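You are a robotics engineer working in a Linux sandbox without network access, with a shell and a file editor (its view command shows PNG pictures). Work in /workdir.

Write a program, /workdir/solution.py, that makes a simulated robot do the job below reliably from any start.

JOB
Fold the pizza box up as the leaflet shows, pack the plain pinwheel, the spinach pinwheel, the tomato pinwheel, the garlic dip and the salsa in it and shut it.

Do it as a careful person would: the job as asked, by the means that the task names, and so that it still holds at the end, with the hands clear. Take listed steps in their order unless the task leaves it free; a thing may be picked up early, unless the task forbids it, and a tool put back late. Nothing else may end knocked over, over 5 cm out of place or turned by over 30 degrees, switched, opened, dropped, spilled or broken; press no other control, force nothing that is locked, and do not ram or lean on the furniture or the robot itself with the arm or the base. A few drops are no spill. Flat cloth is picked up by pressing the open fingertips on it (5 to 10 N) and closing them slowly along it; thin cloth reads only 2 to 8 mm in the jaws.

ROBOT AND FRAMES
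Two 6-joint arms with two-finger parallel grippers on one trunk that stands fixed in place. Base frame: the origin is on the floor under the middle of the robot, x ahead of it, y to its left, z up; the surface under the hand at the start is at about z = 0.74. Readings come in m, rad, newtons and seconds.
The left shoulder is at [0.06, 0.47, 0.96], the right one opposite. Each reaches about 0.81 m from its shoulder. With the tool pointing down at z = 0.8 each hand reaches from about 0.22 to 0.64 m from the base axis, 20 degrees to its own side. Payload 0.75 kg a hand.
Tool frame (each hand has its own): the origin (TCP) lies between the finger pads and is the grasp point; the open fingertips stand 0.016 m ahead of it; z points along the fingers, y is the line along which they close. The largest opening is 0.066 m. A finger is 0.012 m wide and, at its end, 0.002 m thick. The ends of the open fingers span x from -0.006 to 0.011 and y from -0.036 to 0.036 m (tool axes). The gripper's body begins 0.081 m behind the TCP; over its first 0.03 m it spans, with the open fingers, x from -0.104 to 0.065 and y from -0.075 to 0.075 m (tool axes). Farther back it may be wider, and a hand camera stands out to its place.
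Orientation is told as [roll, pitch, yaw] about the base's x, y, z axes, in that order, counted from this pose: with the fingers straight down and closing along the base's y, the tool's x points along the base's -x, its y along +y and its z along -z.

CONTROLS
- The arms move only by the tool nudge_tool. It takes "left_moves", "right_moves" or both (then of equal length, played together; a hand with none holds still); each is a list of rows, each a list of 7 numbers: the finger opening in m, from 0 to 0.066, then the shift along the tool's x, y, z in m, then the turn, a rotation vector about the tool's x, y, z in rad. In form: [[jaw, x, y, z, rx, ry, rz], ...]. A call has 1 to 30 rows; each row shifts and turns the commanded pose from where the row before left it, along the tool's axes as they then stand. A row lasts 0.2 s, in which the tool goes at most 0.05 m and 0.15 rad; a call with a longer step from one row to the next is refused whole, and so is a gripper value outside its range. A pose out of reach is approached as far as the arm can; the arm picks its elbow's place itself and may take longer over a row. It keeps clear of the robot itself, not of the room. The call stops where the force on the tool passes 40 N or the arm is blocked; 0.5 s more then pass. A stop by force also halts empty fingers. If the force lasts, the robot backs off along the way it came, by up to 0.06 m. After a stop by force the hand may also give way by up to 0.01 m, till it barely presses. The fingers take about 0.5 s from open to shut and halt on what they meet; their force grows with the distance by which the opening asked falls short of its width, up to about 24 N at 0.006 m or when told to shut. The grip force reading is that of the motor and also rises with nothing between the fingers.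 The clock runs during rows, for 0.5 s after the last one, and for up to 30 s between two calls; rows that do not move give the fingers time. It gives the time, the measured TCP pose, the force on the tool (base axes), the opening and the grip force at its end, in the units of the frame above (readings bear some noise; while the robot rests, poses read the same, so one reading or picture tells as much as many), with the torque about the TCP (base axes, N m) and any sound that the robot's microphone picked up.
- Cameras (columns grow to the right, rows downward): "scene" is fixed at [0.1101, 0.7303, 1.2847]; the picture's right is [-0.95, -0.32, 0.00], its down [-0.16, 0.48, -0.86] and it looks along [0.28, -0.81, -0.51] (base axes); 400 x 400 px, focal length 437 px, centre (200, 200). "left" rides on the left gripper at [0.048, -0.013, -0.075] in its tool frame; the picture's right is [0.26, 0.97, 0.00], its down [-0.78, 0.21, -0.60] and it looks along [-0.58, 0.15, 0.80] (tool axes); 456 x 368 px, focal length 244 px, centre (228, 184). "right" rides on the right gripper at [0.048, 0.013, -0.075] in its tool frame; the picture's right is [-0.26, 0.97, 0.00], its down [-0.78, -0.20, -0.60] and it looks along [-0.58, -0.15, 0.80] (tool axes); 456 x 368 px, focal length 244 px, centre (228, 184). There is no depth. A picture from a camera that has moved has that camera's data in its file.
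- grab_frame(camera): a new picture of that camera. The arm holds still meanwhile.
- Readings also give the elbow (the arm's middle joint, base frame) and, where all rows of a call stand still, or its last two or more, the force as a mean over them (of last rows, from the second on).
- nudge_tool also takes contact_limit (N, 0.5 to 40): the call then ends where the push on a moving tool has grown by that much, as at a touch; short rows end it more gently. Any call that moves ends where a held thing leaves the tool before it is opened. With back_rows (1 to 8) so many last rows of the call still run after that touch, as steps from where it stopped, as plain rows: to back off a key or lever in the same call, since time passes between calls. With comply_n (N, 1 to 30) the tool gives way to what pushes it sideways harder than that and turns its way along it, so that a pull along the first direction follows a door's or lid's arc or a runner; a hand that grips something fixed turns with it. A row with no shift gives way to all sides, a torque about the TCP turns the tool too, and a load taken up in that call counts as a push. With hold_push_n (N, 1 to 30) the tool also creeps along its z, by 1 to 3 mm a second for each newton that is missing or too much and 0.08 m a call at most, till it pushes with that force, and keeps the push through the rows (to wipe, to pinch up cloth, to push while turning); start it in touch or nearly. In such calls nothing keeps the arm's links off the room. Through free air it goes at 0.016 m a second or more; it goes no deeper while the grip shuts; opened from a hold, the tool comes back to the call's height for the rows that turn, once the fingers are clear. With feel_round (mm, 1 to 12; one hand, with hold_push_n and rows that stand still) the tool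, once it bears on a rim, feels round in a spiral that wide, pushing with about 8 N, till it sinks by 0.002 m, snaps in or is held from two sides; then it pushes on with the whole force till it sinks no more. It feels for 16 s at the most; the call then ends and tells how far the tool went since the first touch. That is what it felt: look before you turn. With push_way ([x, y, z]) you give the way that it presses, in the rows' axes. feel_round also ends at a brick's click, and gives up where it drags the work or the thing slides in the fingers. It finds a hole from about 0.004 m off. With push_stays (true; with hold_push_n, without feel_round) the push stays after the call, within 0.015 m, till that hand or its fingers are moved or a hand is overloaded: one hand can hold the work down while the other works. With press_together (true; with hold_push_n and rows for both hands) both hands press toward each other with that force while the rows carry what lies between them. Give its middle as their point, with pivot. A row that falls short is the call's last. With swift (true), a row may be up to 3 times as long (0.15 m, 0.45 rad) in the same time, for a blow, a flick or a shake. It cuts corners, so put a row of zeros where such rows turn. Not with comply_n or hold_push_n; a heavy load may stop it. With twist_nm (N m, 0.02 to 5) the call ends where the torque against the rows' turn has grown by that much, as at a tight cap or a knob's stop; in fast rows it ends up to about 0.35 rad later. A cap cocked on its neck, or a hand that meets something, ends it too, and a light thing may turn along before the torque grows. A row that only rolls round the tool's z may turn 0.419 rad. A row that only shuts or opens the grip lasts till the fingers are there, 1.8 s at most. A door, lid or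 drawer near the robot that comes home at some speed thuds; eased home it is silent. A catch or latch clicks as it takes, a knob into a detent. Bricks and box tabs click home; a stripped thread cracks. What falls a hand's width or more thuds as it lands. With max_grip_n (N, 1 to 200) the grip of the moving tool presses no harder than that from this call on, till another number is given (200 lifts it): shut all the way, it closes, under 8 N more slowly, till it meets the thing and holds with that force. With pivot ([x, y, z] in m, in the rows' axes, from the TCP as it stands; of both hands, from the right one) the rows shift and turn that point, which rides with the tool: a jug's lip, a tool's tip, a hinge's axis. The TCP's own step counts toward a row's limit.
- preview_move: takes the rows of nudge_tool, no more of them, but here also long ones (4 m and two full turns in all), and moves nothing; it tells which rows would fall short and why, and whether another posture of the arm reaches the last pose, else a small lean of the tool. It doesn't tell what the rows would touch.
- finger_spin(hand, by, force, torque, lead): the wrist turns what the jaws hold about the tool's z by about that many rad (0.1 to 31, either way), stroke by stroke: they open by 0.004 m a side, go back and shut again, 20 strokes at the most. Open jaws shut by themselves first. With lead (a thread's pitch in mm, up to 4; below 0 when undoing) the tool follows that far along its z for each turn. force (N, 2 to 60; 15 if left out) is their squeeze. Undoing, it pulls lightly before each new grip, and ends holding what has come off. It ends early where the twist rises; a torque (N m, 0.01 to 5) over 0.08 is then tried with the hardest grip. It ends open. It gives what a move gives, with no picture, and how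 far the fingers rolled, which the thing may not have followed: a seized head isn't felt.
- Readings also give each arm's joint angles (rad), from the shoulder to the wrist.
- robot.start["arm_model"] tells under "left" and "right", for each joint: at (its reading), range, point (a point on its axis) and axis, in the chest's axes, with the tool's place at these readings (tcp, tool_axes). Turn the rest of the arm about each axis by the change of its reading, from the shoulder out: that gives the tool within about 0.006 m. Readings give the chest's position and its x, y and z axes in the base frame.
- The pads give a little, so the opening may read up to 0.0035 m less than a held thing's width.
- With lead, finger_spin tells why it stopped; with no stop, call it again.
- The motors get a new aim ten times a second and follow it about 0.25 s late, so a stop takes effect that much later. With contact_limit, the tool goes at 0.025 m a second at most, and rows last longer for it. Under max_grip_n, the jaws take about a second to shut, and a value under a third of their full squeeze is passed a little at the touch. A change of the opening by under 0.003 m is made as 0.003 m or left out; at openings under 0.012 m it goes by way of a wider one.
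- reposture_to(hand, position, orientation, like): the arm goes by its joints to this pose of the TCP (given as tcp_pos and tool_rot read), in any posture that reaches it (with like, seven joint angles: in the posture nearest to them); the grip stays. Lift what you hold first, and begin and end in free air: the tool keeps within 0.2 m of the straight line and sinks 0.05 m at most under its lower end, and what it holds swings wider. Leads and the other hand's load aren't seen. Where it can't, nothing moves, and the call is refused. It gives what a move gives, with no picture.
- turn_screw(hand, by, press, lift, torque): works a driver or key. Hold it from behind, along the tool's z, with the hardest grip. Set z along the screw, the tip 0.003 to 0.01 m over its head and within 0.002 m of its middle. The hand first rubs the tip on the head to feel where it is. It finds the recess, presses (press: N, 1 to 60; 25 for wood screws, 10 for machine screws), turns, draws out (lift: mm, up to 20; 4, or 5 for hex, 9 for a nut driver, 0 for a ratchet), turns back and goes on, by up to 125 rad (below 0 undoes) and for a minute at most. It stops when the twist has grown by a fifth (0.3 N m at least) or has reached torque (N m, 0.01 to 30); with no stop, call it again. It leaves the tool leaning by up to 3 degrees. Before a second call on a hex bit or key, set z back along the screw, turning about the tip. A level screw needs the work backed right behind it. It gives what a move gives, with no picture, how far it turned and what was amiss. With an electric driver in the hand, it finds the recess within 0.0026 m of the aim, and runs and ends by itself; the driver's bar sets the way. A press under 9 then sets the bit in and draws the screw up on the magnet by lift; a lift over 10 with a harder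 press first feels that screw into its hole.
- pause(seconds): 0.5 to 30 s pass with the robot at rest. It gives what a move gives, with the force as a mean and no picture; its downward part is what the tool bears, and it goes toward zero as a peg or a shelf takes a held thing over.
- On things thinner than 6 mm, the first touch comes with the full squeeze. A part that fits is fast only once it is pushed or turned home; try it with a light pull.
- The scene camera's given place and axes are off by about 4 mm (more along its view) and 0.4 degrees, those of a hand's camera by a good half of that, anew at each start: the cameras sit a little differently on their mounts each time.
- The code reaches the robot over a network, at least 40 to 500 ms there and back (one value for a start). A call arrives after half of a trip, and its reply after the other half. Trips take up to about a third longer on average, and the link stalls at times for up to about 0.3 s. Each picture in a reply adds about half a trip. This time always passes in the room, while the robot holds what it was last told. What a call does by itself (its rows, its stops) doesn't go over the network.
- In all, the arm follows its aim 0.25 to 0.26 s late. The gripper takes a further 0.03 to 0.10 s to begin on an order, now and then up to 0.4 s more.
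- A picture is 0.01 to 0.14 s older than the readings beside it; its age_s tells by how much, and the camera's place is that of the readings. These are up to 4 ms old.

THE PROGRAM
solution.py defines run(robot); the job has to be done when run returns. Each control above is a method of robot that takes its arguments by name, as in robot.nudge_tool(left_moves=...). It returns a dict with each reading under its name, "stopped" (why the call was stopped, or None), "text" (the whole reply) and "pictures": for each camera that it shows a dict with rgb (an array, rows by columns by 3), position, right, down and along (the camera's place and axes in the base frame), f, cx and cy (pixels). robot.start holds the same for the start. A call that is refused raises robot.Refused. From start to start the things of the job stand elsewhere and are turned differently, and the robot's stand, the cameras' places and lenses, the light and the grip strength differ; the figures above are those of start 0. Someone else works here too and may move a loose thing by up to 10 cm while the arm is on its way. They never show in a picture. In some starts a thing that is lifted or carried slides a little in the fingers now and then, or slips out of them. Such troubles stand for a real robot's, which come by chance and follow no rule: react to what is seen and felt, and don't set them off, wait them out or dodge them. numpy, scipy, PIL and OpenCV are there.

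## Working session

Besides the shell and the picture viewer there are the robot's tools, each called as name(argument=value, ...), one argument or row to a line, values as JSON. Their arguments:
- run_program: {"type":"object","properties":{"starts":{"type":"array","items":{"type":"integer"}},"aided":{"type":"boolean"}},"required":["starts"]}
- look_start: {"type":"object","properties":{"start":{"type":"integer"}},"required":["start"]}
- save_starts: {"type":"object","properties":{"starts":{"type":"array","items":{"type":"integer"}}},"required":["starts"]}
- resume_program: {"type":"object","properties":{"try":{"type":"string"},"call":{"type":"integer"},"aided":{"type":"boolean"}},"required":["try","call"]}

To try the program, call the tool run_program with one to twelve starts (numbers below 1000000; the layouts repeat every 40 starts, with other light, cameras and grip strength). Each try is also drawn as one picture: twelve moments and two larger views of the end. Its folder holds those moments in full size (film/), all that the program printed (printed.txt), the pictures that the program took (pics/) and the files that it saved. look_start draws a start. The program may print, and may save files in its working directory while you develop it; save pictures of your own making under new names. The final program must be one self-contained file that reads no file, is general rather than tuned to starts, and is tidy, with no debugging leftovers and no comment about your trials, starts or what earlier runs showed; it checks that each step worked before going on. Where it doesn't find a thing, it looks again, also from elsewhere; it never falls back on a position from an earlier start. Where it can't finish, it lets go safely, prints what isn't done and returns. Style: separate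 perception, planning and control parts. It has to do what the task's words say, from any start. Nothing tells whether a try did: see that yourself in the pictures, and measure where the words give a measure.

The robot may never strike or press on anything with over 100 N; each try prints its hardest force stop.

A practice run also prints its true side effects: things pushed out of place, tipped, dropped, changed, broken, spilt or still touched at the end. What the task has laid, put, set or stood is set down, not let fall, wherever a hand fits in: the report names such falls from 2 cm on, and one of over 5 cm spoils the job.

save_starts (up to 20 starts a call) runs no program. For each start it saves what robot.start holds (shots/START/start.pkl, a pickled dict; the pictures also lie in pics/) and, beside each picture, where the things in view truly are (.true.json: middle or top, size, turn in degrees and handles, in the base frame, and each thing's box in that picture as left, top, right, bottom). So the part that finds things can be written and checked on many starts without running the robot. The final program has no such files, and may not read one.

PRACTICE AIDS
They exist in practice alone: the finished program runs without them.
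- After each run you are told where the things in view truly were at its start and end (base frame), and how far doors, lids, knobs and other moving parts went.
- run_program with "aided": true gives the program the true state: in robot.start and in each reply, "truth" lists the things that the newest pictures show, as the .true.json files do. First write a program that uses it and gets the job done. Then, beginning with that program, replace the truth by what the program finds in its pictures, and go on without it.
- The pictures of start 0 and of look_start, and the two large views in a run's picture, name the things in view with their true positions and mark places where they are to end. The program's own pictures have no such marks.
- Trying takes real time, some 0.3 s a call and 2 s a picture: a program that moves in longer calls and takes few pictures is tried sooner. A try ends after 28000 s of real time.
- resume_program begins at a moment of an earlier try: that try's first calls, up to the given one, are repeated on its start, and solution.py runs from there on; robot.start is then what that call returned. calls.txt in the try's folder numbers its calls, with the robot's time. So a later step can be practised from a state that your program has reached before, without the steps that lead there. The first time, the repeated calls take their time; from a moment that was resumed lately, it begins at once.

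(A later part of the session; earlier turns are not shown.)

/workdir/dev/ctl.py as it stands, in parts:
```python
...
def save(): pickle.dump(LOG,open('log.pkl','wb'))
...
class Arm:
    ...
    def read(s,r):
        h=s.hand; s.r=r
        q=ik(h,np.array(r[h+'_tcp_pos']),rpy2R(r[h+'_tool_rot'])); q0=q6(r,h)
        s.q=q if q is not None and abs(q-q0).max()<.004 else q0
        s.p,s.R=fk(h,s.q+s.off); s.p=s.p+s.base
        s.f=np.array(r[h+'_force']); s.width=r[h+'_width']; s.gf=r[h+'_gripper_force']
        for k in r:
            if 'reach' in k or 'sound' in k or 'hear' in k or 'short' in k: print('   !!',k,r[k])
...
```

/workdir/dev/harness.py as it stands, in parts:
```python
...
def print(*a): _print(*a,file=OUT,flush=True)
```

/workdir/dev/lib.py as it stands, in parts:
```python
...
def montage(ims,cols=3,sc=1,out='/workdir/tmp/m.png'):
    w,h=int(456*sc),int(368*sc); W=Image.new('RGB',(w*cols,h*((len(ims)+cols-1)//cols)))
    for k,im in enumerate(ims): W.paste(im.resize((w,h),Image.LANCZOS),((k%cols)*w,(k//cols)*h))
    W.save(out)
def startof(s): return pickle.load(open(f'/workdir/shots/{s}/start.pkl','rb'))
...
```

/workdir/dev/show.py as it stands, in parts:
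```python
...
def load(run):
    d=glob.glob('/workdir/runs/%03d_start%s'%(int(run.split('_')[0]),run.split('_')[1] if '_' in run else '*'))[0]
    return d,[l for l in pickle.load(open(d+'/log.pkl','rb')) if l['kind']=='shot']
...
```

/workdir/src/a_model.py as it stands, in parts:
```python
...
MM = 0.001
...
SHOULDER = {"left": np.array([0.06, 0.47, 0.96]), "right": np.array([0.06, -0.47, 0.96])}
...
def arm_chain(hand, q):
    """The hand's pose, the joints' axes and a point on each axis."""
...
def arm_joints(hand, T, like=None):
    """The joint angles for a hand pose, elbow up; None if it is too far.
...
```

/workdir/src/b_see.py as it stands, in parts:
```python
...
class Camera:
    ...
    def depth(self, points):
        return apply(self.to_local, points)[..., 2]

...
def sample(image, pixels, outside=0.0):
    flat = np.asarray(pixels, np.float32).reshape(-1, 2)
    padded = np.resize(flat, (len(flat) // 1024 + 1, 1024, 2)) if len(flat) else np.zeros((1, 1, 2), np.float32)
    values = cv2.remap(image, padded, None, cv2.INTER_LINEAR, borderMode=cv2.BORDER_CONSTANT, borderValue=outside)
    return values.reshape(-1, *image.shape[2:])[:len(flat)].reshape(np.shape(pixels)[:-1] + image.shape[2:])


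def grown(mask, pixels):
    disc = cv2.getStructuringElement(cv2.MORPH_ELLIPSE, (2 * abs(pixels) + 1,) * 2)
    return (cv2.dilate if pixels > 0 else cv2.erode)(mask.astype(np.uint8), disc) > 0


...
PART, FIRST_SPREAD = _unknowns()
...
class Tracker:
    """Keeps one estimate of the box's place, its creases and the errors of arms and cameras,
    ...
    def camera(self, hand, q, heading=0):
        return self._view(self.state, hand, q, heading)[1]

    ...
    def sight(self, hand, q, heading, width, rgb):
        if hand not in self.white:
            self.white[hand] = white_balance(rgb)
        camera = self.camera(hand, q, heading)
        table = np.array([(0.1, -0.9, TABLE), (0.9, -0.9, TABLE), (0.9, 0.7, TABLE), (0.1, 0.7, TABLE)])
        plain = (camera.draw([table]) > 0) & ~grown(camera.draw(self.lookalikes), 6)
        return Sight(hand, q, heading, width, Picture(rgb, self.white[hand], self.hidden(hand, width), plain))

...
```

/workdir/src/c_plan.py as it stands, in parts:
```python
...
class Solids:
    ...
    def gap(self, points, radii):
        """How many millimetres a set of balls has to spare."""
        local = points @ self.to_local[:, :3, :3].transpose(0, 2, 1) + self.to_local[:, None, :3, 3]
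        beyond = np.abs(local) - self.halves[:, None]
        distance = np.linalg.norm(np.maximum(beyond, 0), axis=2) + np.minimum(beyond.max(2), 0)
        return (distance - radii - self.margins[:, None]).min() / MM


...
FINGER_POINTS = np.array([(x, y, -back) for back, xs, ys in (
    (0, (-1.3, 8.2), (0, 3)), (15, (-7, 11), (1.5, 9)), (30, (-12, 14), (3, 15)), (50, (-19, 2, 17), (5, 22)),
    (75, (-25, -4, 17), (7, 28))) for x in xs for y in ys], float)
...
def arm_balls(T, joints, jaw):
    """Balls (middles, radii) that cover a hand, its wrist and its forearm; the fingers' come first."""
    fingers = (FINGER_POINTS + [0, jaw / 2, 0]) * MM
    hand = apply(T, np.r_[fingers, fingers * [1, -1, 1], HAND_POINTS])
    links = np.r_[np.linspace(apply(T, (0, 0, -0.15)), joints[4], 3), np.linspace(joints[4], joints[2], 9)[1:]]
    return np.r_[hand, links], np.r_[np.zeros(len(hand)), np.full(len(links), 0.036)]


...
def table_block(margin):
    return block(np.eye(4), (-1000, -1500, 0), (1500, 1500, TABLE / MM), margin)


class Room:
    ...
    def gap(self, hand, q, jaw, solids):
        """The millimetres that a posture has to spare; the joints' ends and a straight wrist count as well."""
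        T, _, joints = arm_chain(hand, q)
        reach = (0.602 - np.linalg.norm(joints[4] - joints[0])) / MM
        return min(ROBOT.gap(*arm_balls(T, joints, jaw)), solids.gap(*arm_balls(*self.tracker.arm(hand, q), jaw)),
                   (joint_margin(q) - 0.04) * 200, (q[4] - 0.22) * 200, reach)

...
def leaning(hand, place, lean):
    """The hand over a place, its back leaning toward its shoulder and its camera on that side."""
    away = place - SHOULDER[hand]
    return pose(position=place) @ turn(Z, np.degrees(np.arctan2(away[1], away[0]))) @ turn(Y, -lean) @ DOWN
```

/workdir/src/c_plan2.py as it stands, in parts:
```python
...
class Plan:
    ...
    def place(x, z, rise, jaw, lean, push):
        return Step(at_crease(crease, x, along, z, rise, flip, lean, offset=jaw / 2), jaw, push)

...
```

```bash
cd /workdir && cat tmp/t12.py; cat dev/lib.py; python3 - <<'E'
import json,glob
for f in sorted(glob.glob('shots/0/**/*.true.json',recursive=True)):
    print(f)
    d=json.load(open(f))
    d=d if isinstance(d,list) else d.get('things',d)
    for t in d:
        if 'pizza' not in t['name']: print('  ',t)
E
```

```text
exec(open('/workdir/dev/lib.py').read())
import json
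N=['plain pinwheel','spinach pinwheel','tomato pinwheel','garlic dip','salsa']
W=Image.new('RGB',(20*56,5*56)); D=[]
for s in range(20):
    st=startof(s); T={}
    for f in glob.glob(f'shots/{s}/pics/*.true.json'):
        d=json.load(open(f)); d=d if isinstance(d,list) else d.get('things',d)
        for t in d: T[t['name']]=t
    p=st['pictures']['left']; cam=Camera(pose(np.array([p['right'],p['down'],p['along']]).T,p['position']),(p['f'],np.array([p['cx'],p['cy']])-.5,p['rgb'].shape[:2]))
    for k,n in enumerate(N):
        c=np.array(T[n]['centre']); g=c+np.mgrid[-56:56:2,-56:56:2,10:11].transpose(1,2,3,0)[:,:,0]*1e-3
        W.paste(Image.fromarray(sample(p['rgb'],cam.pixels(g))),(s*56,k*56))
    D.append([np.linalg.norm(np.array(T[n]['centre'][:2])-SHOULDER['left'][:2]) for n in N]); t=T['black serving tray']
    print(s,np.round(D[-1],2).tolist(),t['centre'][:2],t['yaw'],end=' | ' if s%2==0 else '\n')
W.save('tmp/m.png')
import glob,pickle,time,json,sys
exec(''.join(open(f).read() for f in sorted(glob.glob('/workdir/src/*.py'))))
from PIL import Image, ImageDraw
np.set_printoptions(precision=1,suppress=True,linewidth=170)
SHORT={n:''.join(w[0] for w in n.split()).upper() for n in CREASES}; SHORT.update({'far wing':'FWi','near wing':'NWi','flap':'FL'})
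def overlay(tr,sight,rgb,state=None,tag=''):
    state=tr.state if state is None else state
    cam=tr._view(state,sight.hand,sight.q,sight.heading)[1]; o=outline_of(tr._box(state),cam); im=rgb.copy(); P=sight.picture
    im[P.misfit(o.drawn)]=(255,0,255)
    e=~P.open&grown(P.open,1); im[e]=(0,120,255)
    g=P.card_edges(o.pixels,o.normals,3)
    for p,x in zip(o.pixels,g): cv2.circle(im,tuple(int(round(v*8)) for v in p),8,(255,0,0) if not abs(x)<2 else (0,255,0),-1,shift=3)
    im=Image.fromarray(im); ImageDraw.Draw(im).text((2,2),tag,fill=(255,255,0)); return im
def montage(ims,cols=3,sc=1,out='/workdir/tmp/m.png'):
    w,h=int(456*sc),int(368*sc); W=Image.new('RGB',(w*cols,h*((len(ims)+cols-1)//cols)))
    for k,im in enumerate(ims): W.paste(im.resize((w,h),Image.LANCZOS),((k%cols)*w,(k//cols)*h))
    W.save(out)
def startof(s): return pickle.load(open(f'/workdir/shots/{s}/start.pkl','rb'))
def why(room,action,box,top=6):
    out=[]
    for hold in (action.holds or [None])[:2]:
      H=hold and hold(box)
      for o in ([hold] if hold else [])+list(action.options):
        plan=o(box); q=None; m={}
        def put(k,v,tag):
            if v<m.get(k,(99,))[0]: m[k]=(v,tag)
        for pn,part in plan.parts.items():
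            for k,step in enumerate(part):
                tag='%s%d'%(pn[0],k); q=room.tracker.joints_for(plan.hand,step.pose,q)
                if q is None: put('FAR',-999,tag); break
                T,_,J=arm_chain(plan.hand,q); P,R=arm_balls(T,J,plan.jaw); n=2*len(FINGER_POINTS)
                put('reach',(0.602-np.linalg.norm(J[4]-J[0]))/MM,tag); put('robot',ROBOT.gap(P,R),tag)
                j=np.minimum(q-JOINT_RANGE[0],JOINT_RANGE[1]-q).argmin(); put('q%d'%j,(joint_margin(q)-.04)*200,tag); put('straight',(q[4]-.22)*200,tag)
                for name,th in room.things.items():
                    if th: put(name,Solids(th).gap(P,R),tag)
                if H and o is not hold and room.tracker.joints_for(H.hand,H.contact) is not None: put('other',Solids(room._arm_blocks(H.hand,room.tracker.joints_for(H.hand,H.contact),H.jaw,25)).gap(P,R),tag)
                g=Solids([table_block(2)]).gap(P[n:],R[n:]); g<0 and put('table',g,tag)
                if step.box: g=Solids(box_blocks(step.box,2)).gap(P[n:],R[n:]); g<0 and put('box',g,tag)
            if q is None: break
        args=[tuple(a) if isinstance(a,Grasp) else a for a in o.args if not isinstance(a,(partial,np.ndarray))]
        out.append((min([v for v,_ in m.values()]+[99])+(1e4 if o is hold else 0),('HOLD ' if o is hold else '')+str(args)+' '+' '.join('%s=%.0f@%s'%(k,*v) for k,v in m.items() if v[0]<14)))
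      for _,l in sorted(out,key=lambda t:-t[0])[:top]: print('   ',l)
      break
shots/0/pics/000_left.true.json
   {'name': 'plain pinwheel', 'centre': [0.568, 0.243, 0.754], 'size': [0.05, 0.05, 0.02], 'yaw': -93.0, 'tilt': 0, 'foot_top_z': [0.744, 0.764], 'box': [125, 153, 141, 177]}
   {'name': 'spinach pinwheel', 'centre': [0.483, 0.247, 0.754], 'size': [0.05, 0.05, 0.02], 'yaw': -23.0, 'tilt': 0, 'foot_top_z': [0.744, 0.764], 'box': [114, 100, 149, 124]}
   {'name': 'tomato pinwheel', 'centre': [0.399, 0.252, 0.754], 'size': [0.05, 0.05, 0.02], 'yaw': 47.0, 'tilt': 0, 'foot_top_z': [0.744, 0.764], 'box': [118, 40, 159, 81]}
   {'name': 'garlic dip', 'centre': [0.524, 0.163, 0.754], 'size': [0.049, 0.049, 0.02], 'yaw': 87.0, 'tilt': 0, 'foot_top_z': [0.744, 0.764]}
   {'name': 'salsa', 'centre': [0.434, 0.168, 0.754], 'size': [0.049, 0.049, 0.02], 'yaw': 87.0, 'tilt': 0, 'foot_top_z': [0.744, 0.764], 'box': [51, 50, 95, 90]}
shots/0/pics/000_right.true.json
   {'name': 'plain pinwheel', 'centre': [0.568, 0.243, 0.754], 'size': [0.05, 0.05, 0.02], 'yaw': -93.0, 'tilt': 0, 'foot_top_z': [0.744, 0.764], 'box': [432, 209, 456, 232]}
   {'name': 'spinach pinwheel', 'centre': [0.483, 0.247, 0.754], 'size': [0.05, 0.05, 0.02], 'yaw': -23.0, 'tilt': 0, 'foot_top_z': [0.744, 0.764]}
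   {'name': 'tomato pinwheel', 'centre': [0.399, 0.252, 0.754], 'size': [0.05, 0.05, 0.02], 'yaw': 47.0, 'tilt': 0, 'foot_top_z': [0.744, 0.764]}
   {'name': 'garlic dip', 'centre': [0.524, 0.163, 0.754], 'size': [0.049, 0.049, 0.02], 'yaw': 87.0, 'tilt': 0, 'foot_top_z': [0.744, 0.764]}
   {'name': 'salsa', 'centre': [0.434, 0.168, 0.754], 'size': [0.049, 0.049, 0.02], 'yaw': 87.0, 'tilt': 0, 'foot_top_z': [0.744, 0.764]}
shots/0/pics/000_scene.true.json
   {'name': 'plain pinwheel', 'centre': [0.568, 0.243, 0.754], 'size': [0.05, 0.05, 0.02], 'yaw': -93.0, 'tilt': 0, 'foot_top_z': [0.744, 0.764], 'box': [35, 268, 66, 293]}
   {'name': 'spinach pinwheel', 'centre': [0.483, 0.247, 0.754], 'size': [0.05, 0.05, 0.02], 'yaw': -23.0, 'tilt': 0, 'foot_top_z': [0.744, 0.764], 'box': [75, 279, 106, 306]}
   {'name': 'tomato pinwheel', 'centre': [0.399, 0.252, 0.754], 'size': [0.05, 0.05, 0.02], 'yaw': 47.0, 'tilt': 0, 'foot_top_z': [0.744, 0.764], 'box': [118, 291, 149, 320]}
   {'name': 'garlic dip', 'centre': [0.524, 0.163, 0.754], 'size': [0.049, 0.049, 0.02], 'yaw': 87.0, 'tilt': 0, 'foot_top_z': [0.744, 0.764], 'box': [81, 247, 108, 270]}
   {'name': 'salsa', 'centre': [0.434, 0.168, 0.754], 'size': [0.049, 0.049, 0.02], 'yaw': 87.0, 'tilt': 0, 'foot_top_z': [0.744, 0.764], 'box': [123, 257, 150, 282]}
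```

```bash
cd /workdir && sed -i "s/t=T\['black serving tray'\]/t=T.get('black serving tray',dict(centre=[0,0],yaw=0))/" tmp/t12.py && python3 tmp/t12.py
```

```text
0 [0.56, 0.48, 0.4, 0.56, 0.48] [0, 0] 0 | 1 [0.48, 0.41, 0.35, 0.5, 0.44] [0.417, 0.216] 96.0
2 [0.42, 0.51, 0.59, 0.45, 0.54] [0.496, 0.225] -113.0 | 3 [0.54, 0.48, 0.42, 0.57, 0.51] [0.445, 0.144] 96.0
4 [0.34, 0.41, 0.48, 0.32, 0.4] [0, 0] 0 | 5 [0.54, 0.62, 0.7, 0.55, 0.63] [0, 0] 0
6 [0.44, 0.49, 0.54, 0.4, 0.46] [0.39, 0.156] -84.0 | 7 [0.51, 0.56, 0.61, 0.47, 0.53] [0, 0] 0
8 [0.41, 0.47, 0.54, 0.38, 0.46] [0.402, 0.186] -91.0 | 9 [0.6, 0.53, 0.47, 0.62, 0.56] [0.501, 0.124] 95.0
10 [0.6, 0.53, 0.46, 0.61, 0.55] [0.54, 0.2] 100.0 | 11 [0.4, 0.45, 0.51, 0.36, 0.43] [0.362, 0.176] -88.0
12 [0.49, 0.54, 0.61, 0.46, 0.53] [0, 0] 0 | 13 [0.48, 0.54, 0.6, 0.45, 0.52] [0.398, 0.09] -98.0
14 [0.51, 0.45, 0.41, 0.54, 0.5] [0.449, 0.179] 110.0 | 15 [0.6, 0.54, 0.48, 0.63, 0.57] [0.543, 0.175] 103.0
16 [0.47, 0.4, 0.33, 0.48, 0.42] [0.414, 0.24] 94.0 | 17 [0.45, 0.37, 0.29, 0.45, 0.37] [0, 0] 0
18 [0.48, 0.54, 0.61, 0.45, 0.53] [0.404, 0.089] -98.0 | 19 [0.42, 0.48, 0.55, 0.39, 0.47] [0.388, 0.157] -97.0
```

View /workdir/tmp/m.png

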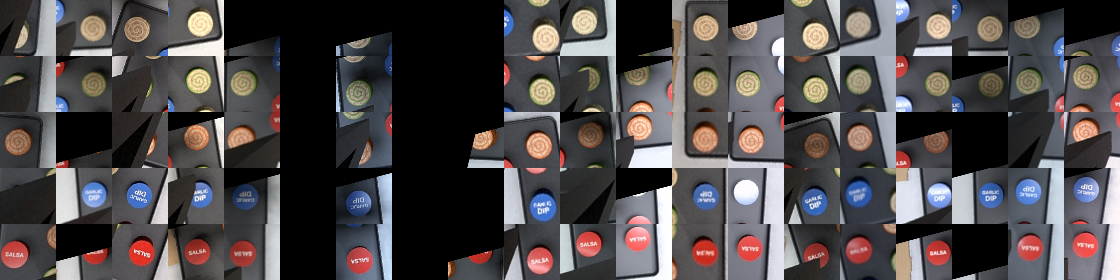

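```bash
cd /workdir
cat > tmp/t13.py <<'E'
exec(open('/workdir/dev/lib.py').read())
for r in np.arange(.56,.76,.01):
    ok=[]
    for lean in range(0,80,2):
        p=SHOULDER['left']*[1,1,0]+np.array([r*.6,-r*.8,.750]); T=leaning('left',p,lean); q=arm_joints('left',T)
        if q is None: continue
        _,_,J=arm_chain('left',q); P,R=arm_balls(T,J,66); n=2*len(FINGER_POINTS)
        ok.append((lean,(0.602-np.linalg.norm(J[4]-J[0]))/MM,np.degrees(1.222-q[1]),q[4],Solids([table_block(0)]).gap(P[n:],R[n:])))
    g=[o for o in ok if o[1]>0 and o[2]>1 and o[4]>0]
    print('%.2f'%r,(g[0][0],g[-1][0]) if g else None,' '.join('%d:(%.0f,%.0fd,%.2f,%.0f)'%o for o in ok if o[0] in(20,30,40,50)))
E
python3 tmp/t13.py; cat tmp/t2.py | head -40
```

```text
0.56 (0, 60) 20:(116,27d,0.56,73) 30:(149,29d,0.26,57) 40:(178,30d,0.04,39) 50:(201,29d,0.34,20)
0.57 (0, 60) 20:(106,25d,0.59,73) 30:(139,28d,0.29,57) 40:(168,29d,0.01,39) 50:(191,28d,0.31,20)
0.58 (0, 60) 20:(96,23d,0.62,73) 30:(129,27d,0.31,57) 40:(158,28d,0.01,39) 50:(181,27d,0.29,20)
0.59 (0, 60) 20:(86,22d,0.65,73) 30:(119,25d,0.34,57) 40:(148,27d,0.04,39) 50:(171,26d,0.26,20)
0.60 (2, 60) 20:(76,20d,0.68,73) 30:(109,24d,0.37,57) 40:(138,25d,0.07,39) 50:(161,25d,0.23,20)
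0.61 (4, 60) 20:(66,18d,0.72,73) 30:(99,22d,0.40,57) 40:(129,24d,0.10,39) 50:(152,24d,0.20,20)
0.62 (6, 60) 20:(56,16d,0.76,73) 30:(89,21d,0.43,57) 40:(119,23d,0.13,39) 50:(142,22d,0.17,20)
0.63 (10, 60) 20:(46,14d,0.80,73) 30:(79,19d,0.47,57) 40:(109,21d,0.16,39) 50:(132,21d,0.14,20)
0.64 (12, 60) 20:(36,11d,0.84,73) 30:(69,17d,0.50,57) 40:(99,20d,0.19,39) 50:(122,20d,0.11,20)
0.65 (16, 60) 20:(26,8d,0.89,73) 30:(59,15d,0.54,57) 40:(89,18d,0.22,39) 50:(112,18d,0.08,20)
0.66 (18, 60) 20:(16,5d,0.95,73) 30:(49,13d,0.58,57) 40:(79,16d,0.25,39) 50:(102,17d,0.05,20)
0.67 (22, 60) 20:(6,1d,1.03,73) 30:(39,10d,0.62,57) 40:(69,14d,0.29,39) 50:(92,16d,0.02,20)
0.68 (24, 60) 30:(29,8d,0.67,57) 40:(59,13d,0.33,39) 50:(82,14d,0.01,20)
0.69 (28, 60) 30:(19,5d,0.73,57) 40:(49,10d,0.37,39) 50:(72,12d,0.05,20)
0.70 (32, 60) 30:(9,1d,0.80,57) 40:(39,8d,0.41,39) 50:(62,10d,0.09,20)
0.71 (34, 60) 30:(-1,-5d,0.90,57) 40:(29,5d,0.46,39) 50:(53,8d,0.13,20)
0.72 (40, 60) 40:(19,2d,0.52,39) 50:(43,6d,0.17,20)
0.73 (44, 60) 40:(9,-1d,0.59,39) 50:(33,4d,0.22,20)
0.74 (50, 60) 40:(-1,-8d,0.70,39) 50:(23,1d,0.27,20)
0.75 None 50:(13,-2d,0.34,20)
exec(open('/workdir/dev/lib.py').read())
def offline(s):
    st=startof(s); tr=Tracker(st); L=pickle.load(open('/workdir/tmp/leaf.pkl','rb'))[s]; t=L[1]; b=t['pizza box']
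    tr.state[:3]=*b['centre'][:2],np.radians((b['yaw']+360)%360-180)
    room=Room(tr,{}); del room.things['unseen']
    room.things['leaflet']=[block(on_table(*L[0])@LEAFLET_LEAN,-LEAFLET/2*[0,1,0],LEAFLET*[0,.5,1]+[150,0,0],14)]
    y=t['black serving tray']; 
    if y['size'][0]>.1: room.things['tray']=[block(on_table(*y['centre'][:2],np.radians(y['yaw'])),-np.r_[y['size'][:2],0]*500,np.r_[y['size'][:2],0]*500+[0,0,25],8)]
    return tr,room
def pl(T): return '(%.0f %.0f %.0f)'%(*T[:2,3]*1e3,np.degrees(np.arctan2(T[1,0],T[0,0]))) if T is not None else 'None'
if __name__=='__main__':
  for s in range(20):
    tr,room=offline(s); B=tr.box; t=time.time()
    o=[room.choose(lifting(n),B)[0] for n in ('far back ear','near back ear','far front ear','near front ear')]
    line='%2d %s room %.0f ears %s'%(s,pl(B.floor),room.room_for(B),np.round(o))
    first='far' if o[0]>=min(o[1],4) else 'near'
    B=B.bent({first+' back ear':20})
    for side in (first,'near' if first=='far' else 'far'):
        n=side+' side'; e=side+' back ear'
        needs=[(squeezing(n),{n:32}),(tilting(side),{e:20}),(lifting(n),{n:20}),(overbending(n),{n:62})]+([] if side==first else [(lifting(e),{})])
        sp,P=room.place_for(needs,(.35 if side=='far' else .39,-.2,0),B,partial(carrying,B))
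        line+=' | %s %.0f %s'%(side,sp,pl(P))
        if P is None: break
        B=B.placed(P).bent({n:86,e:20})
    print(line,'%.1fs'%(time.time()-t),flush=True)
```

```bash
cd /workdir && cat > tmp/t14.py <<'E'
exec(open('/workdir/dev/lib.py').read())
N=['plain pinwheel','spinach pinwheel','tomato pinwheel','garlic dip','salsa']
def logged():
    seen=set()
    for d in sorted(glob.glob('/workdir/runs/0[4-9]*_start*')):
        s=int(d.split('start')[1])
        try: L=pickle.load(open(d+'/log.pkl','rb'))
        except Exception: continue
        for l in L:
            if 'x' in l and l['cam']=='left' and sum(n in l['truth'] for n in N)>=2 and len(l['fit'])==len(FIRST_SPREAD):
                k=(s,tuple(np.round(l['args'][1],2)))
                if k not in seen: seen.add(k); yield s,l
def views():
    for s,l in logged():
        tr=Tracker(startof(s)); tr.state=l['fit']; tr.covariance=l['P']; tr.white['left']=l['white']
        si=tr.sight(*l['args'],l['pic']['rgb']); yield s,tr.camera('left',si.q,si.heading),si.picture,l['truth'],l['pic']['rgb']
def startviews():
    for s in range(20):
        st=startof(s); tr=Tracker(st); T={}
        for f in glob.glob(f'/workdir/shots/{s}/pics/*.true.json'):
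            d=json.load(open(f)); d=d if isinstance(d,list) else d.get('things',d)
            for t in d: T[t['name']]=t
        for h in ('left',):
            q=np.delete(st[h+'_joint angles'],2); si=tr.sight(h,q,0,66,st['pictures'][h]['rgb']); yield s,tr.camera(h,q),si.picture,T,st['pictures'][h]['rgb']
if __name__=='__main__':
    V=list(views()); print(len(V),[v[0] for v in V]); pickle.dump([(s,c.place,(c.focal,c.centre,c.shape),rgb,T) for s,c,p,T,rgb in V],open('tmp/gv.pkl','wb'))
    montage([Image.fromarray(v[4]) for v in V[::max(1,len(V)//6)]][:6],3,.8)
E
python3 tmp/t14.py
```

```text
134 [9, 9, 9, 9, 9, 9, 9, 9, 9, 9, 4, 4, 4, 4, 4, 4, 4, 4, 4, 4, 4, 4, 13, 13, 13, 13, 13, 13, 13, 13, 13, 13, 4, 4, 4, 4, 4, 4, 4, 4, 4, 4, 9, 9, 9, 9, 9, 9, 9, 9, 9, 9, 9, 9, 4, 4, 4, 0, 0, 0, 0, 0, 0, 0, 0, 0, 0, 0, 0, 0, 1, 1, 1, 1, 1, 1, 1, 1, 1, 1, 1, 1, 1, 1, 1, 1, 2, 2, 2, 2, 2, 2, 2, 2, 2, 2, 2, 2, 2, 2, 2, 2, 3, 3, 3, 3, 3, 3, 3, 3, 3, 3, 3, 0, 0, 0, 0, 0, 0, 0, 0, 0, 0, 0, 0, 0, 0, 0, 0, 0, 0, 0, 0, 0]
```

View /workdir/tmp/m.png

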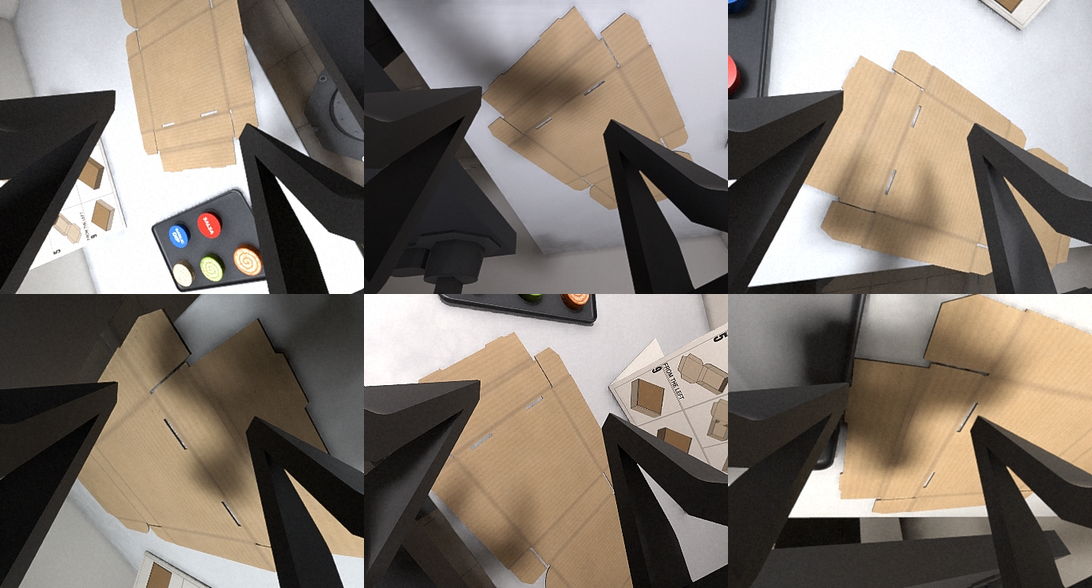

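```bash
cd /workdir && cat > tmp/t15.py <<'E'
exec(open('/workdir/tmp/t14.py').read().split("if __name__")[0])
RADIUS,HEIGHT=24.8*MM,20*MM
ROUND=np.array([(np.cos(a),np.sin(a),0) for a in np.radians(np.arange(0,360,12))])
def disc_scores(camera,picture,feet):
    rim=feet[:,None]+ROUND*RADIUS
    rim=rim+Z*HEIGHT*(((camera.place[:3,3]-rim)*ROUND).sum(2,keepdims=True)<0)
    pixels=camera.pixels(rim)
    out=camera.pixels(rim+ROUND*MM)-pixels
    along=camera.pixels(rim+np.cross(Z,ROUND)*MM)-pixels
    along/=np.linalg.norm(along,axis=2,keepdims=True)+1e-9
    across=along[...,::-1]*[1,-1]
    reach=np.maximum(1.5,2*np.abs((out*across).sum(2,keepdims=True)))
    tone=np.log(picture.colour+12).astype(np.float32)
    def change(way): return np.linalg.norm(sample(tone,pixels+way*reach)-sample(tone,pixels-way*reach),axis=2)
    seen=sample(grown(picture.open,-2).astype(np.float32),pixels)>0.9
    edge=np.clip(change(across)-change(along),0,None)
    return (seen*edge/(edge+0.15)).sum(1)/np.maximum(seen.sum(1),0.7*len(ROUND))
def grid(middle,within,pitch):
    o=np.arange(-within,within+pitch/2,pitch); return middle+np.stack(np.meshgrid(o,o,[0]),-1).reshape(-1,3)
def find_discs(camera,picture,middle,within):
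    feet=grid(middle,within,.004)
    feet=feet[(sample(picture.open.astype(np.float32),camera.pixels(feet+Z*HEIGHT))>.5)&(camera.depth(feet)>.06)]
    if not len(feet): return []
    sc=disc_scores(camera,picture,feet); found=[]
    for _ in range(8):
        if sc.max()<.25: break
        f=grid(feet[sc.argmax()],.005,.001); s=disc_scores(camera,picture,f); foot=np.average(f,0,np.exp((s-s.max())*40))
        sc[np.linalg.norm(feet-foot,axis=1)<.042]=0
        top=camera.pixels(foot+Z*HEIGHT+np.concatenate([ROUND*RADIUS*k for k in(.3,.5,.7,.85)])); ok=sample(picture.open.astype(np.float32),top)>.5
        c=sample(picture.colour,top)[ok]
        found.append((s.max(),foot,np.median(c,0) if ok.any() else np.ones(3),c))
    return found
if __name__=='__main__':
  R={n:[] for n in N+['none']}; miss=0; t=time.time()
  for s,cam,P,T,rgb in list(views())+list(startviews()):
    if not all(n in T for n in N): continue
    F=find_discs(cam,P,np.array([.45,.18,.744]),.26)
    C=np.array([T[n]['centre'] for n in N])
    for sc,foot,c,_ in F:
        d=np.linalg.norm(C[:,:2]-foot[:2],axis=1); n=N[d.argmin()] if d.min()<.035 else 'none'; l=np.log(c+6)
        R[n].append((s,sc,d.min()*1e3,l[0]-l[1],l[1]-l[2],c.max()))
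  print(time.time()-t)
  pickle.dump(R,open('tmp/R.pkl','wb'))
  np.set_printoptions(precision=2)
  for n,r in R.items():
    r=np.array(r); print(n,len(r),'score',np.percentile(r[:,1],[0,10,50,90,100]))
    r=r[r[:,1]>.55] if n!='none' else r
    print('   ',len(r),'d',np.percentile(r[:,2],[50,90]),'rg',np.percentile(r[:,3],[0,10,50,90,100]),'gb',np.percentile(r[:,4],[0,10,50,90,100]),'max',np.percentile(r[:,5],[0,50,100]))
E
python3 tmp/t15.py
```

```text
9.975044250488281
plain pinwheel 47 score [0.45 0.55 0.77 0.84 0.85]
    42 d [ 6.43 22.74] rg [-0.01  0.05  0.13  0.16  0.19] gb [-0.01  0.15  0.19  0.22  0.26] max [ 39.97 224.7  255.44]
spinach pinwheel 56 score [0.37 0.49 0.83 0.87 0.88]
    48 d [ 5.84 21.48] rg [-0.03  0.06  0.09  0.11  0.15] gb [0.22 0.26 0.29 0.33 0.36] max [ 95.19 196.27 248.92]
tomato pinwheel 52 score [0.36 0.57 0.84 0.87 0.88]
    47 d [ 5.59 20.47] rg [0.02 0.2  0.28 0.32 0.38] gb [-0.04  0.21  0.23  0.27  0.31] max [ 71.89 218.84 251.56]
garlic dip 44 score [0.4  0.58 0.79 0.83 0.85]
    40 d [ 6.92 18.99] rg [-0.49 -0.39 -0.3  -0.15  0.  ] gb [-0.51 -0.46 -0.37 -0.24  0.03] max [102.61 206.56 255.47]
salsa 60 score [0.33 0.5  0.8  0.84 0.86]
    53 d [ 6.74 20.8 ] rg [0.53 0.73 1.11 1.29 1.33] gb [0.02 0.05 0.15 0.23 0.29] max [110.93 219.04 256.33]
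none 757 score [0.25 0.3  0.4  0.52 0.75]
    757 d [166.01 265.38] rg [-0.41 -0.01  0.07  0.36  0.58] gb [-0.48 -0.02  0.09  0.51  0.79] max [  9.41 141.75 257.4 ]
```

```bash
cd /workdir && cat > tmp/t16.py <<'E'
exec(open('/workdir/tmp/t15.py').read().split("if __name__")[0])
R={n:[] for n in N+['none']}
for s,cam,P,T,rgb in list(views())+list(startviews()):
    if not all(n in T for n in N): continue
    C=np.array([T[n]['centre'] for n in N])
    for sc,foot,c,_ in find_discs(cam,P,np.array([.45,.18,.744]),.26):
        if sc<.6: continue
        d=np.linalg.norm(C[:,:2]-foot[:2],axis=1); n=N[d.argmin()] if d.min()<.035 else 'none'
        p=cam.pixels(foot+Z*.01); r=.04*cam.focal/cam.depth(foot)
        im=Image.fromarray(rgb).crop((p[0]-r,p[1]-r,p[0]+r,p[1]+r)).resize((64,64),Image.BICUBIC); ImageDraw.Draw(im).text((1,1),'%.2f'%sc,fill=(255,0,255))
        R[n].append(im)
W=Image.new('RGB',(64*16,64*6))
for j,(n,r) in enumerate(R.items()):
    print(n,len(r))
    for k,im in enumerate(r[::max(1,len(r)//16)][:16]): W.paste(im,(k*64,j*64))
W.save('tmp/m.png')
E
python3 tmp/t16.py
```

```text
Traceback (most recent call last):
  File "/workdir/tmp/t16.py", line 1, in <module>
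    exec(open('/workdir/tmp/t15.py').read().split("if __name__")[0])
    ~~~~^^^^^^^^^^^^^^^^^^^^^^^^^^^^^^^^^^^^^^^^^^^^^^^^^^^^^^^^^^^^
  File "<string>", line 1
    exec(open('/workdir/tmp/t14.py').read().split("
                                                  ^
SyntaxError: unterminated string literal (detected at line 1)
```

View /workdir/tmp/m.png

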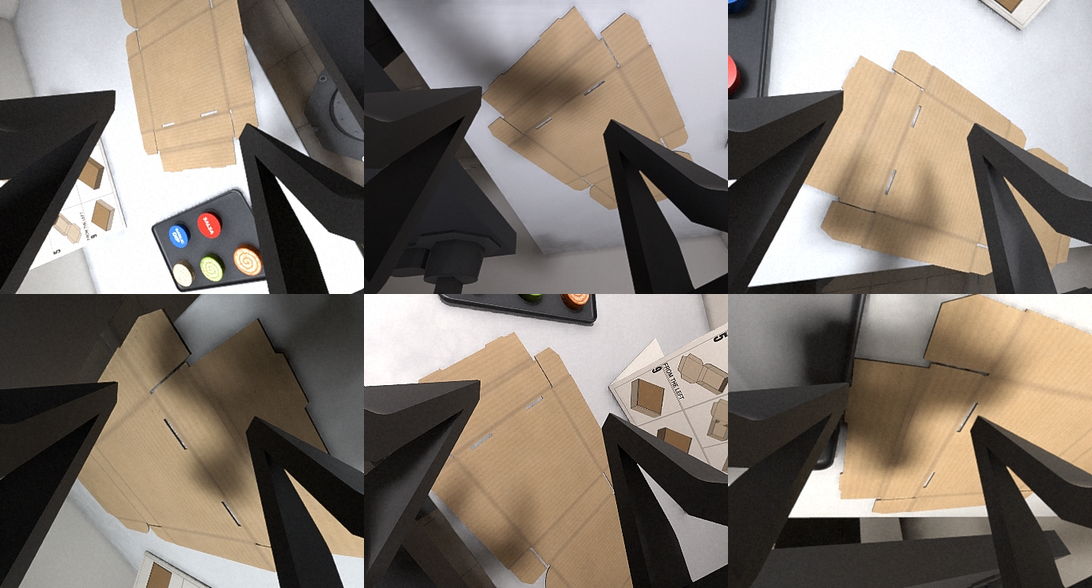

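```bash
cd /workdir && sed -i '1s/.*/exec(open("\/workdir\/tmp\/t15.py").read().split("\\nif __name__")[0])/' tmp/t16.py && python3 tmp/t16.py
```

```text
plain pinwheel 41
spinach pinwheel 47
tomato pinwheel 45
garlic dip 38
salsa 50
none 16
```

View /workdir/tmp/m.png

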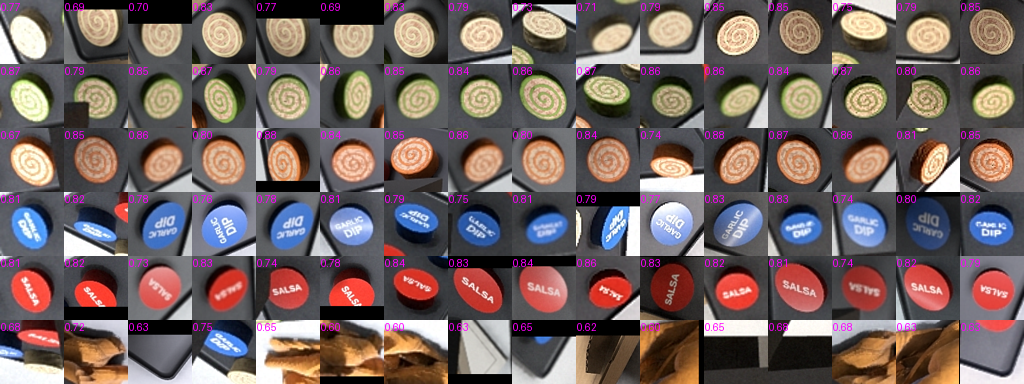

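```bash
cd /workdir && python3 - <<'E'
s=open('tmp/t15.py').read()
s=s.replace("""    rim=feet[:,None]+ROUND*RADIUS
    rim=rim+Z*HEIGHT*(((camera.place[:3,3]-rim)*ROUND).sum(2,keepdims=True)<0)
""","""    rim=feet[:,None]+ROUND*RADIUS+Z*HEIGHT
""")
s=s.replace("""        top=camera.pixels(foot+Z*HEIGHT+np.concatenate([ROUND*RADIUS*k for k in(.3,.5,.7,.85)])); ok=sample(picture.open.astype(np.float32),top)>.5
        c=sample(picture.colour,top)[ok]
        found.append((s.max(),foot,np.median(c,0) if ok.any() else np.ones(3),c))""",
"""        def col(ks):
            top=camera.pixels(foot+Z*HEIGHT+np.concatenate([ROUND*RADIUS*k for k in ks])); ok=sample(picture.open.astype(np.float32),top)>.5
            c=sample(picture.colour,top)[ok]
            return np.median(c,0) if ok.any() else np.ones(3)
        found.append((s.max(),foot,col((.86,.93)),col((.2,.35,.5,.65))))""")
s=s.replace("for sc,foot,c,_ in F:","for sc,foot,c,c2 in F:").replace("l[1]-l[2],c.max()))","l[1]-l[2],c2.max(),*-np.diff(np.log(c2+6))))")
s=s.replace("'max',np","'\\n     face rg',np.percentile(r[:,6],[0,10,50,90,100]),'gb',np.percentile(r[:,7],[0,10,50,90,100]),'max',np").replace("r[:,1]>.55","r[:,1]>.62").replace(" if n!='none' else r","")
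open('tmp/t15.py','w').write(s)
E
python3 tmp/t15.py; python3 tmp/t16.py
```

```text
9.598764181137085
plain pinwheel 47 score [0.32 0.57 0.87 0.9  0.92]
    41 d [ 4.41 20.55] rg [0.   0.05 0.1  0.13 0.16] gb [0.08 0.16 0.19 0.22 0.33] 
     face rg [-0.01  0.09  0.13  0.17  0.18] gb [0.07 0.16 0.2  0.23 0.26] max [ 99.03 228.56 256.04]
spinach pinwheel 57 score [0.34 0.46 0.86 0.9  0.91]
    47 d [ 5.83 21.  ] rg [-0.07 -0.02  0.02  0.05  0.1 ] gb [0.29 0.31 0.33 0.43 0.46] 
     face rg [-0.02  0.07  0.1   0.12  0.13] gb [0.22 0.26 0.29 0.31 0.36] max [ 93.86 197.46 248.08]
tomato pinwheel 49 score [0.41 0.62 0.86 0.9  0.91]
    44 d [ 5.89 15.69] rg [0.16 0.31 0.34 0.39 0.48] gb [0.19 0.22 0.26 0.33 0.37] 
     face rg [0.07 0.25 0.27 0.31 0.34] gb [0.18 0.21 0.23 0.27 0.29] max [102.92 218.78 251.05]
garlic dip 44 score [0.4  0.61 0.81 0.85 0.87]
    39 d [ 5.95 19.72] rg [-0.59 -0.52 -0.41 -0.19 -0.01] gb [-0.56 -0.52 -0.47 -0.33 -0.01] 
     face rg [-0.43 -0.19 -0.16 -0.08  0.01] gb [-0.48 -0.3  -0.24 -0.12  0.03] max [104.53 215.08 257.05]
salsa 58 score [0.27 0.61 0.82 0.85 0.87]
    51 d [ 5.94 21.37] rg [0.02 0.76 1.08 1.24 1.32] gb [-0.    0.04  0.13  0.21  0.28] 
     face rg [0.45 0.64 0.97 1.18 1.29] gb [0.   0.03 0.11 0.21 0.35] max [113.48 218.12 254.91]
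none 771 score [0.25 0.32 0.41 0.54 0.7 ]
    13 d [160.03 247.57] rg [-0.18 -0.12  0.18  0.52  0.53] gb [-0.4  -0.16  0.28  0.65  0.69] 
     face rg [-0.31 -0.05  0.38  0.57  1.16] gb [-0.49 -0.04  0.46  0.68  0.74] max [ 36.53  76.28 227.17]
plain pinwheel 41
spinach pinwheel 47
tomato pinwheel 44
garlic dip 40
salsa 52
none 21
```

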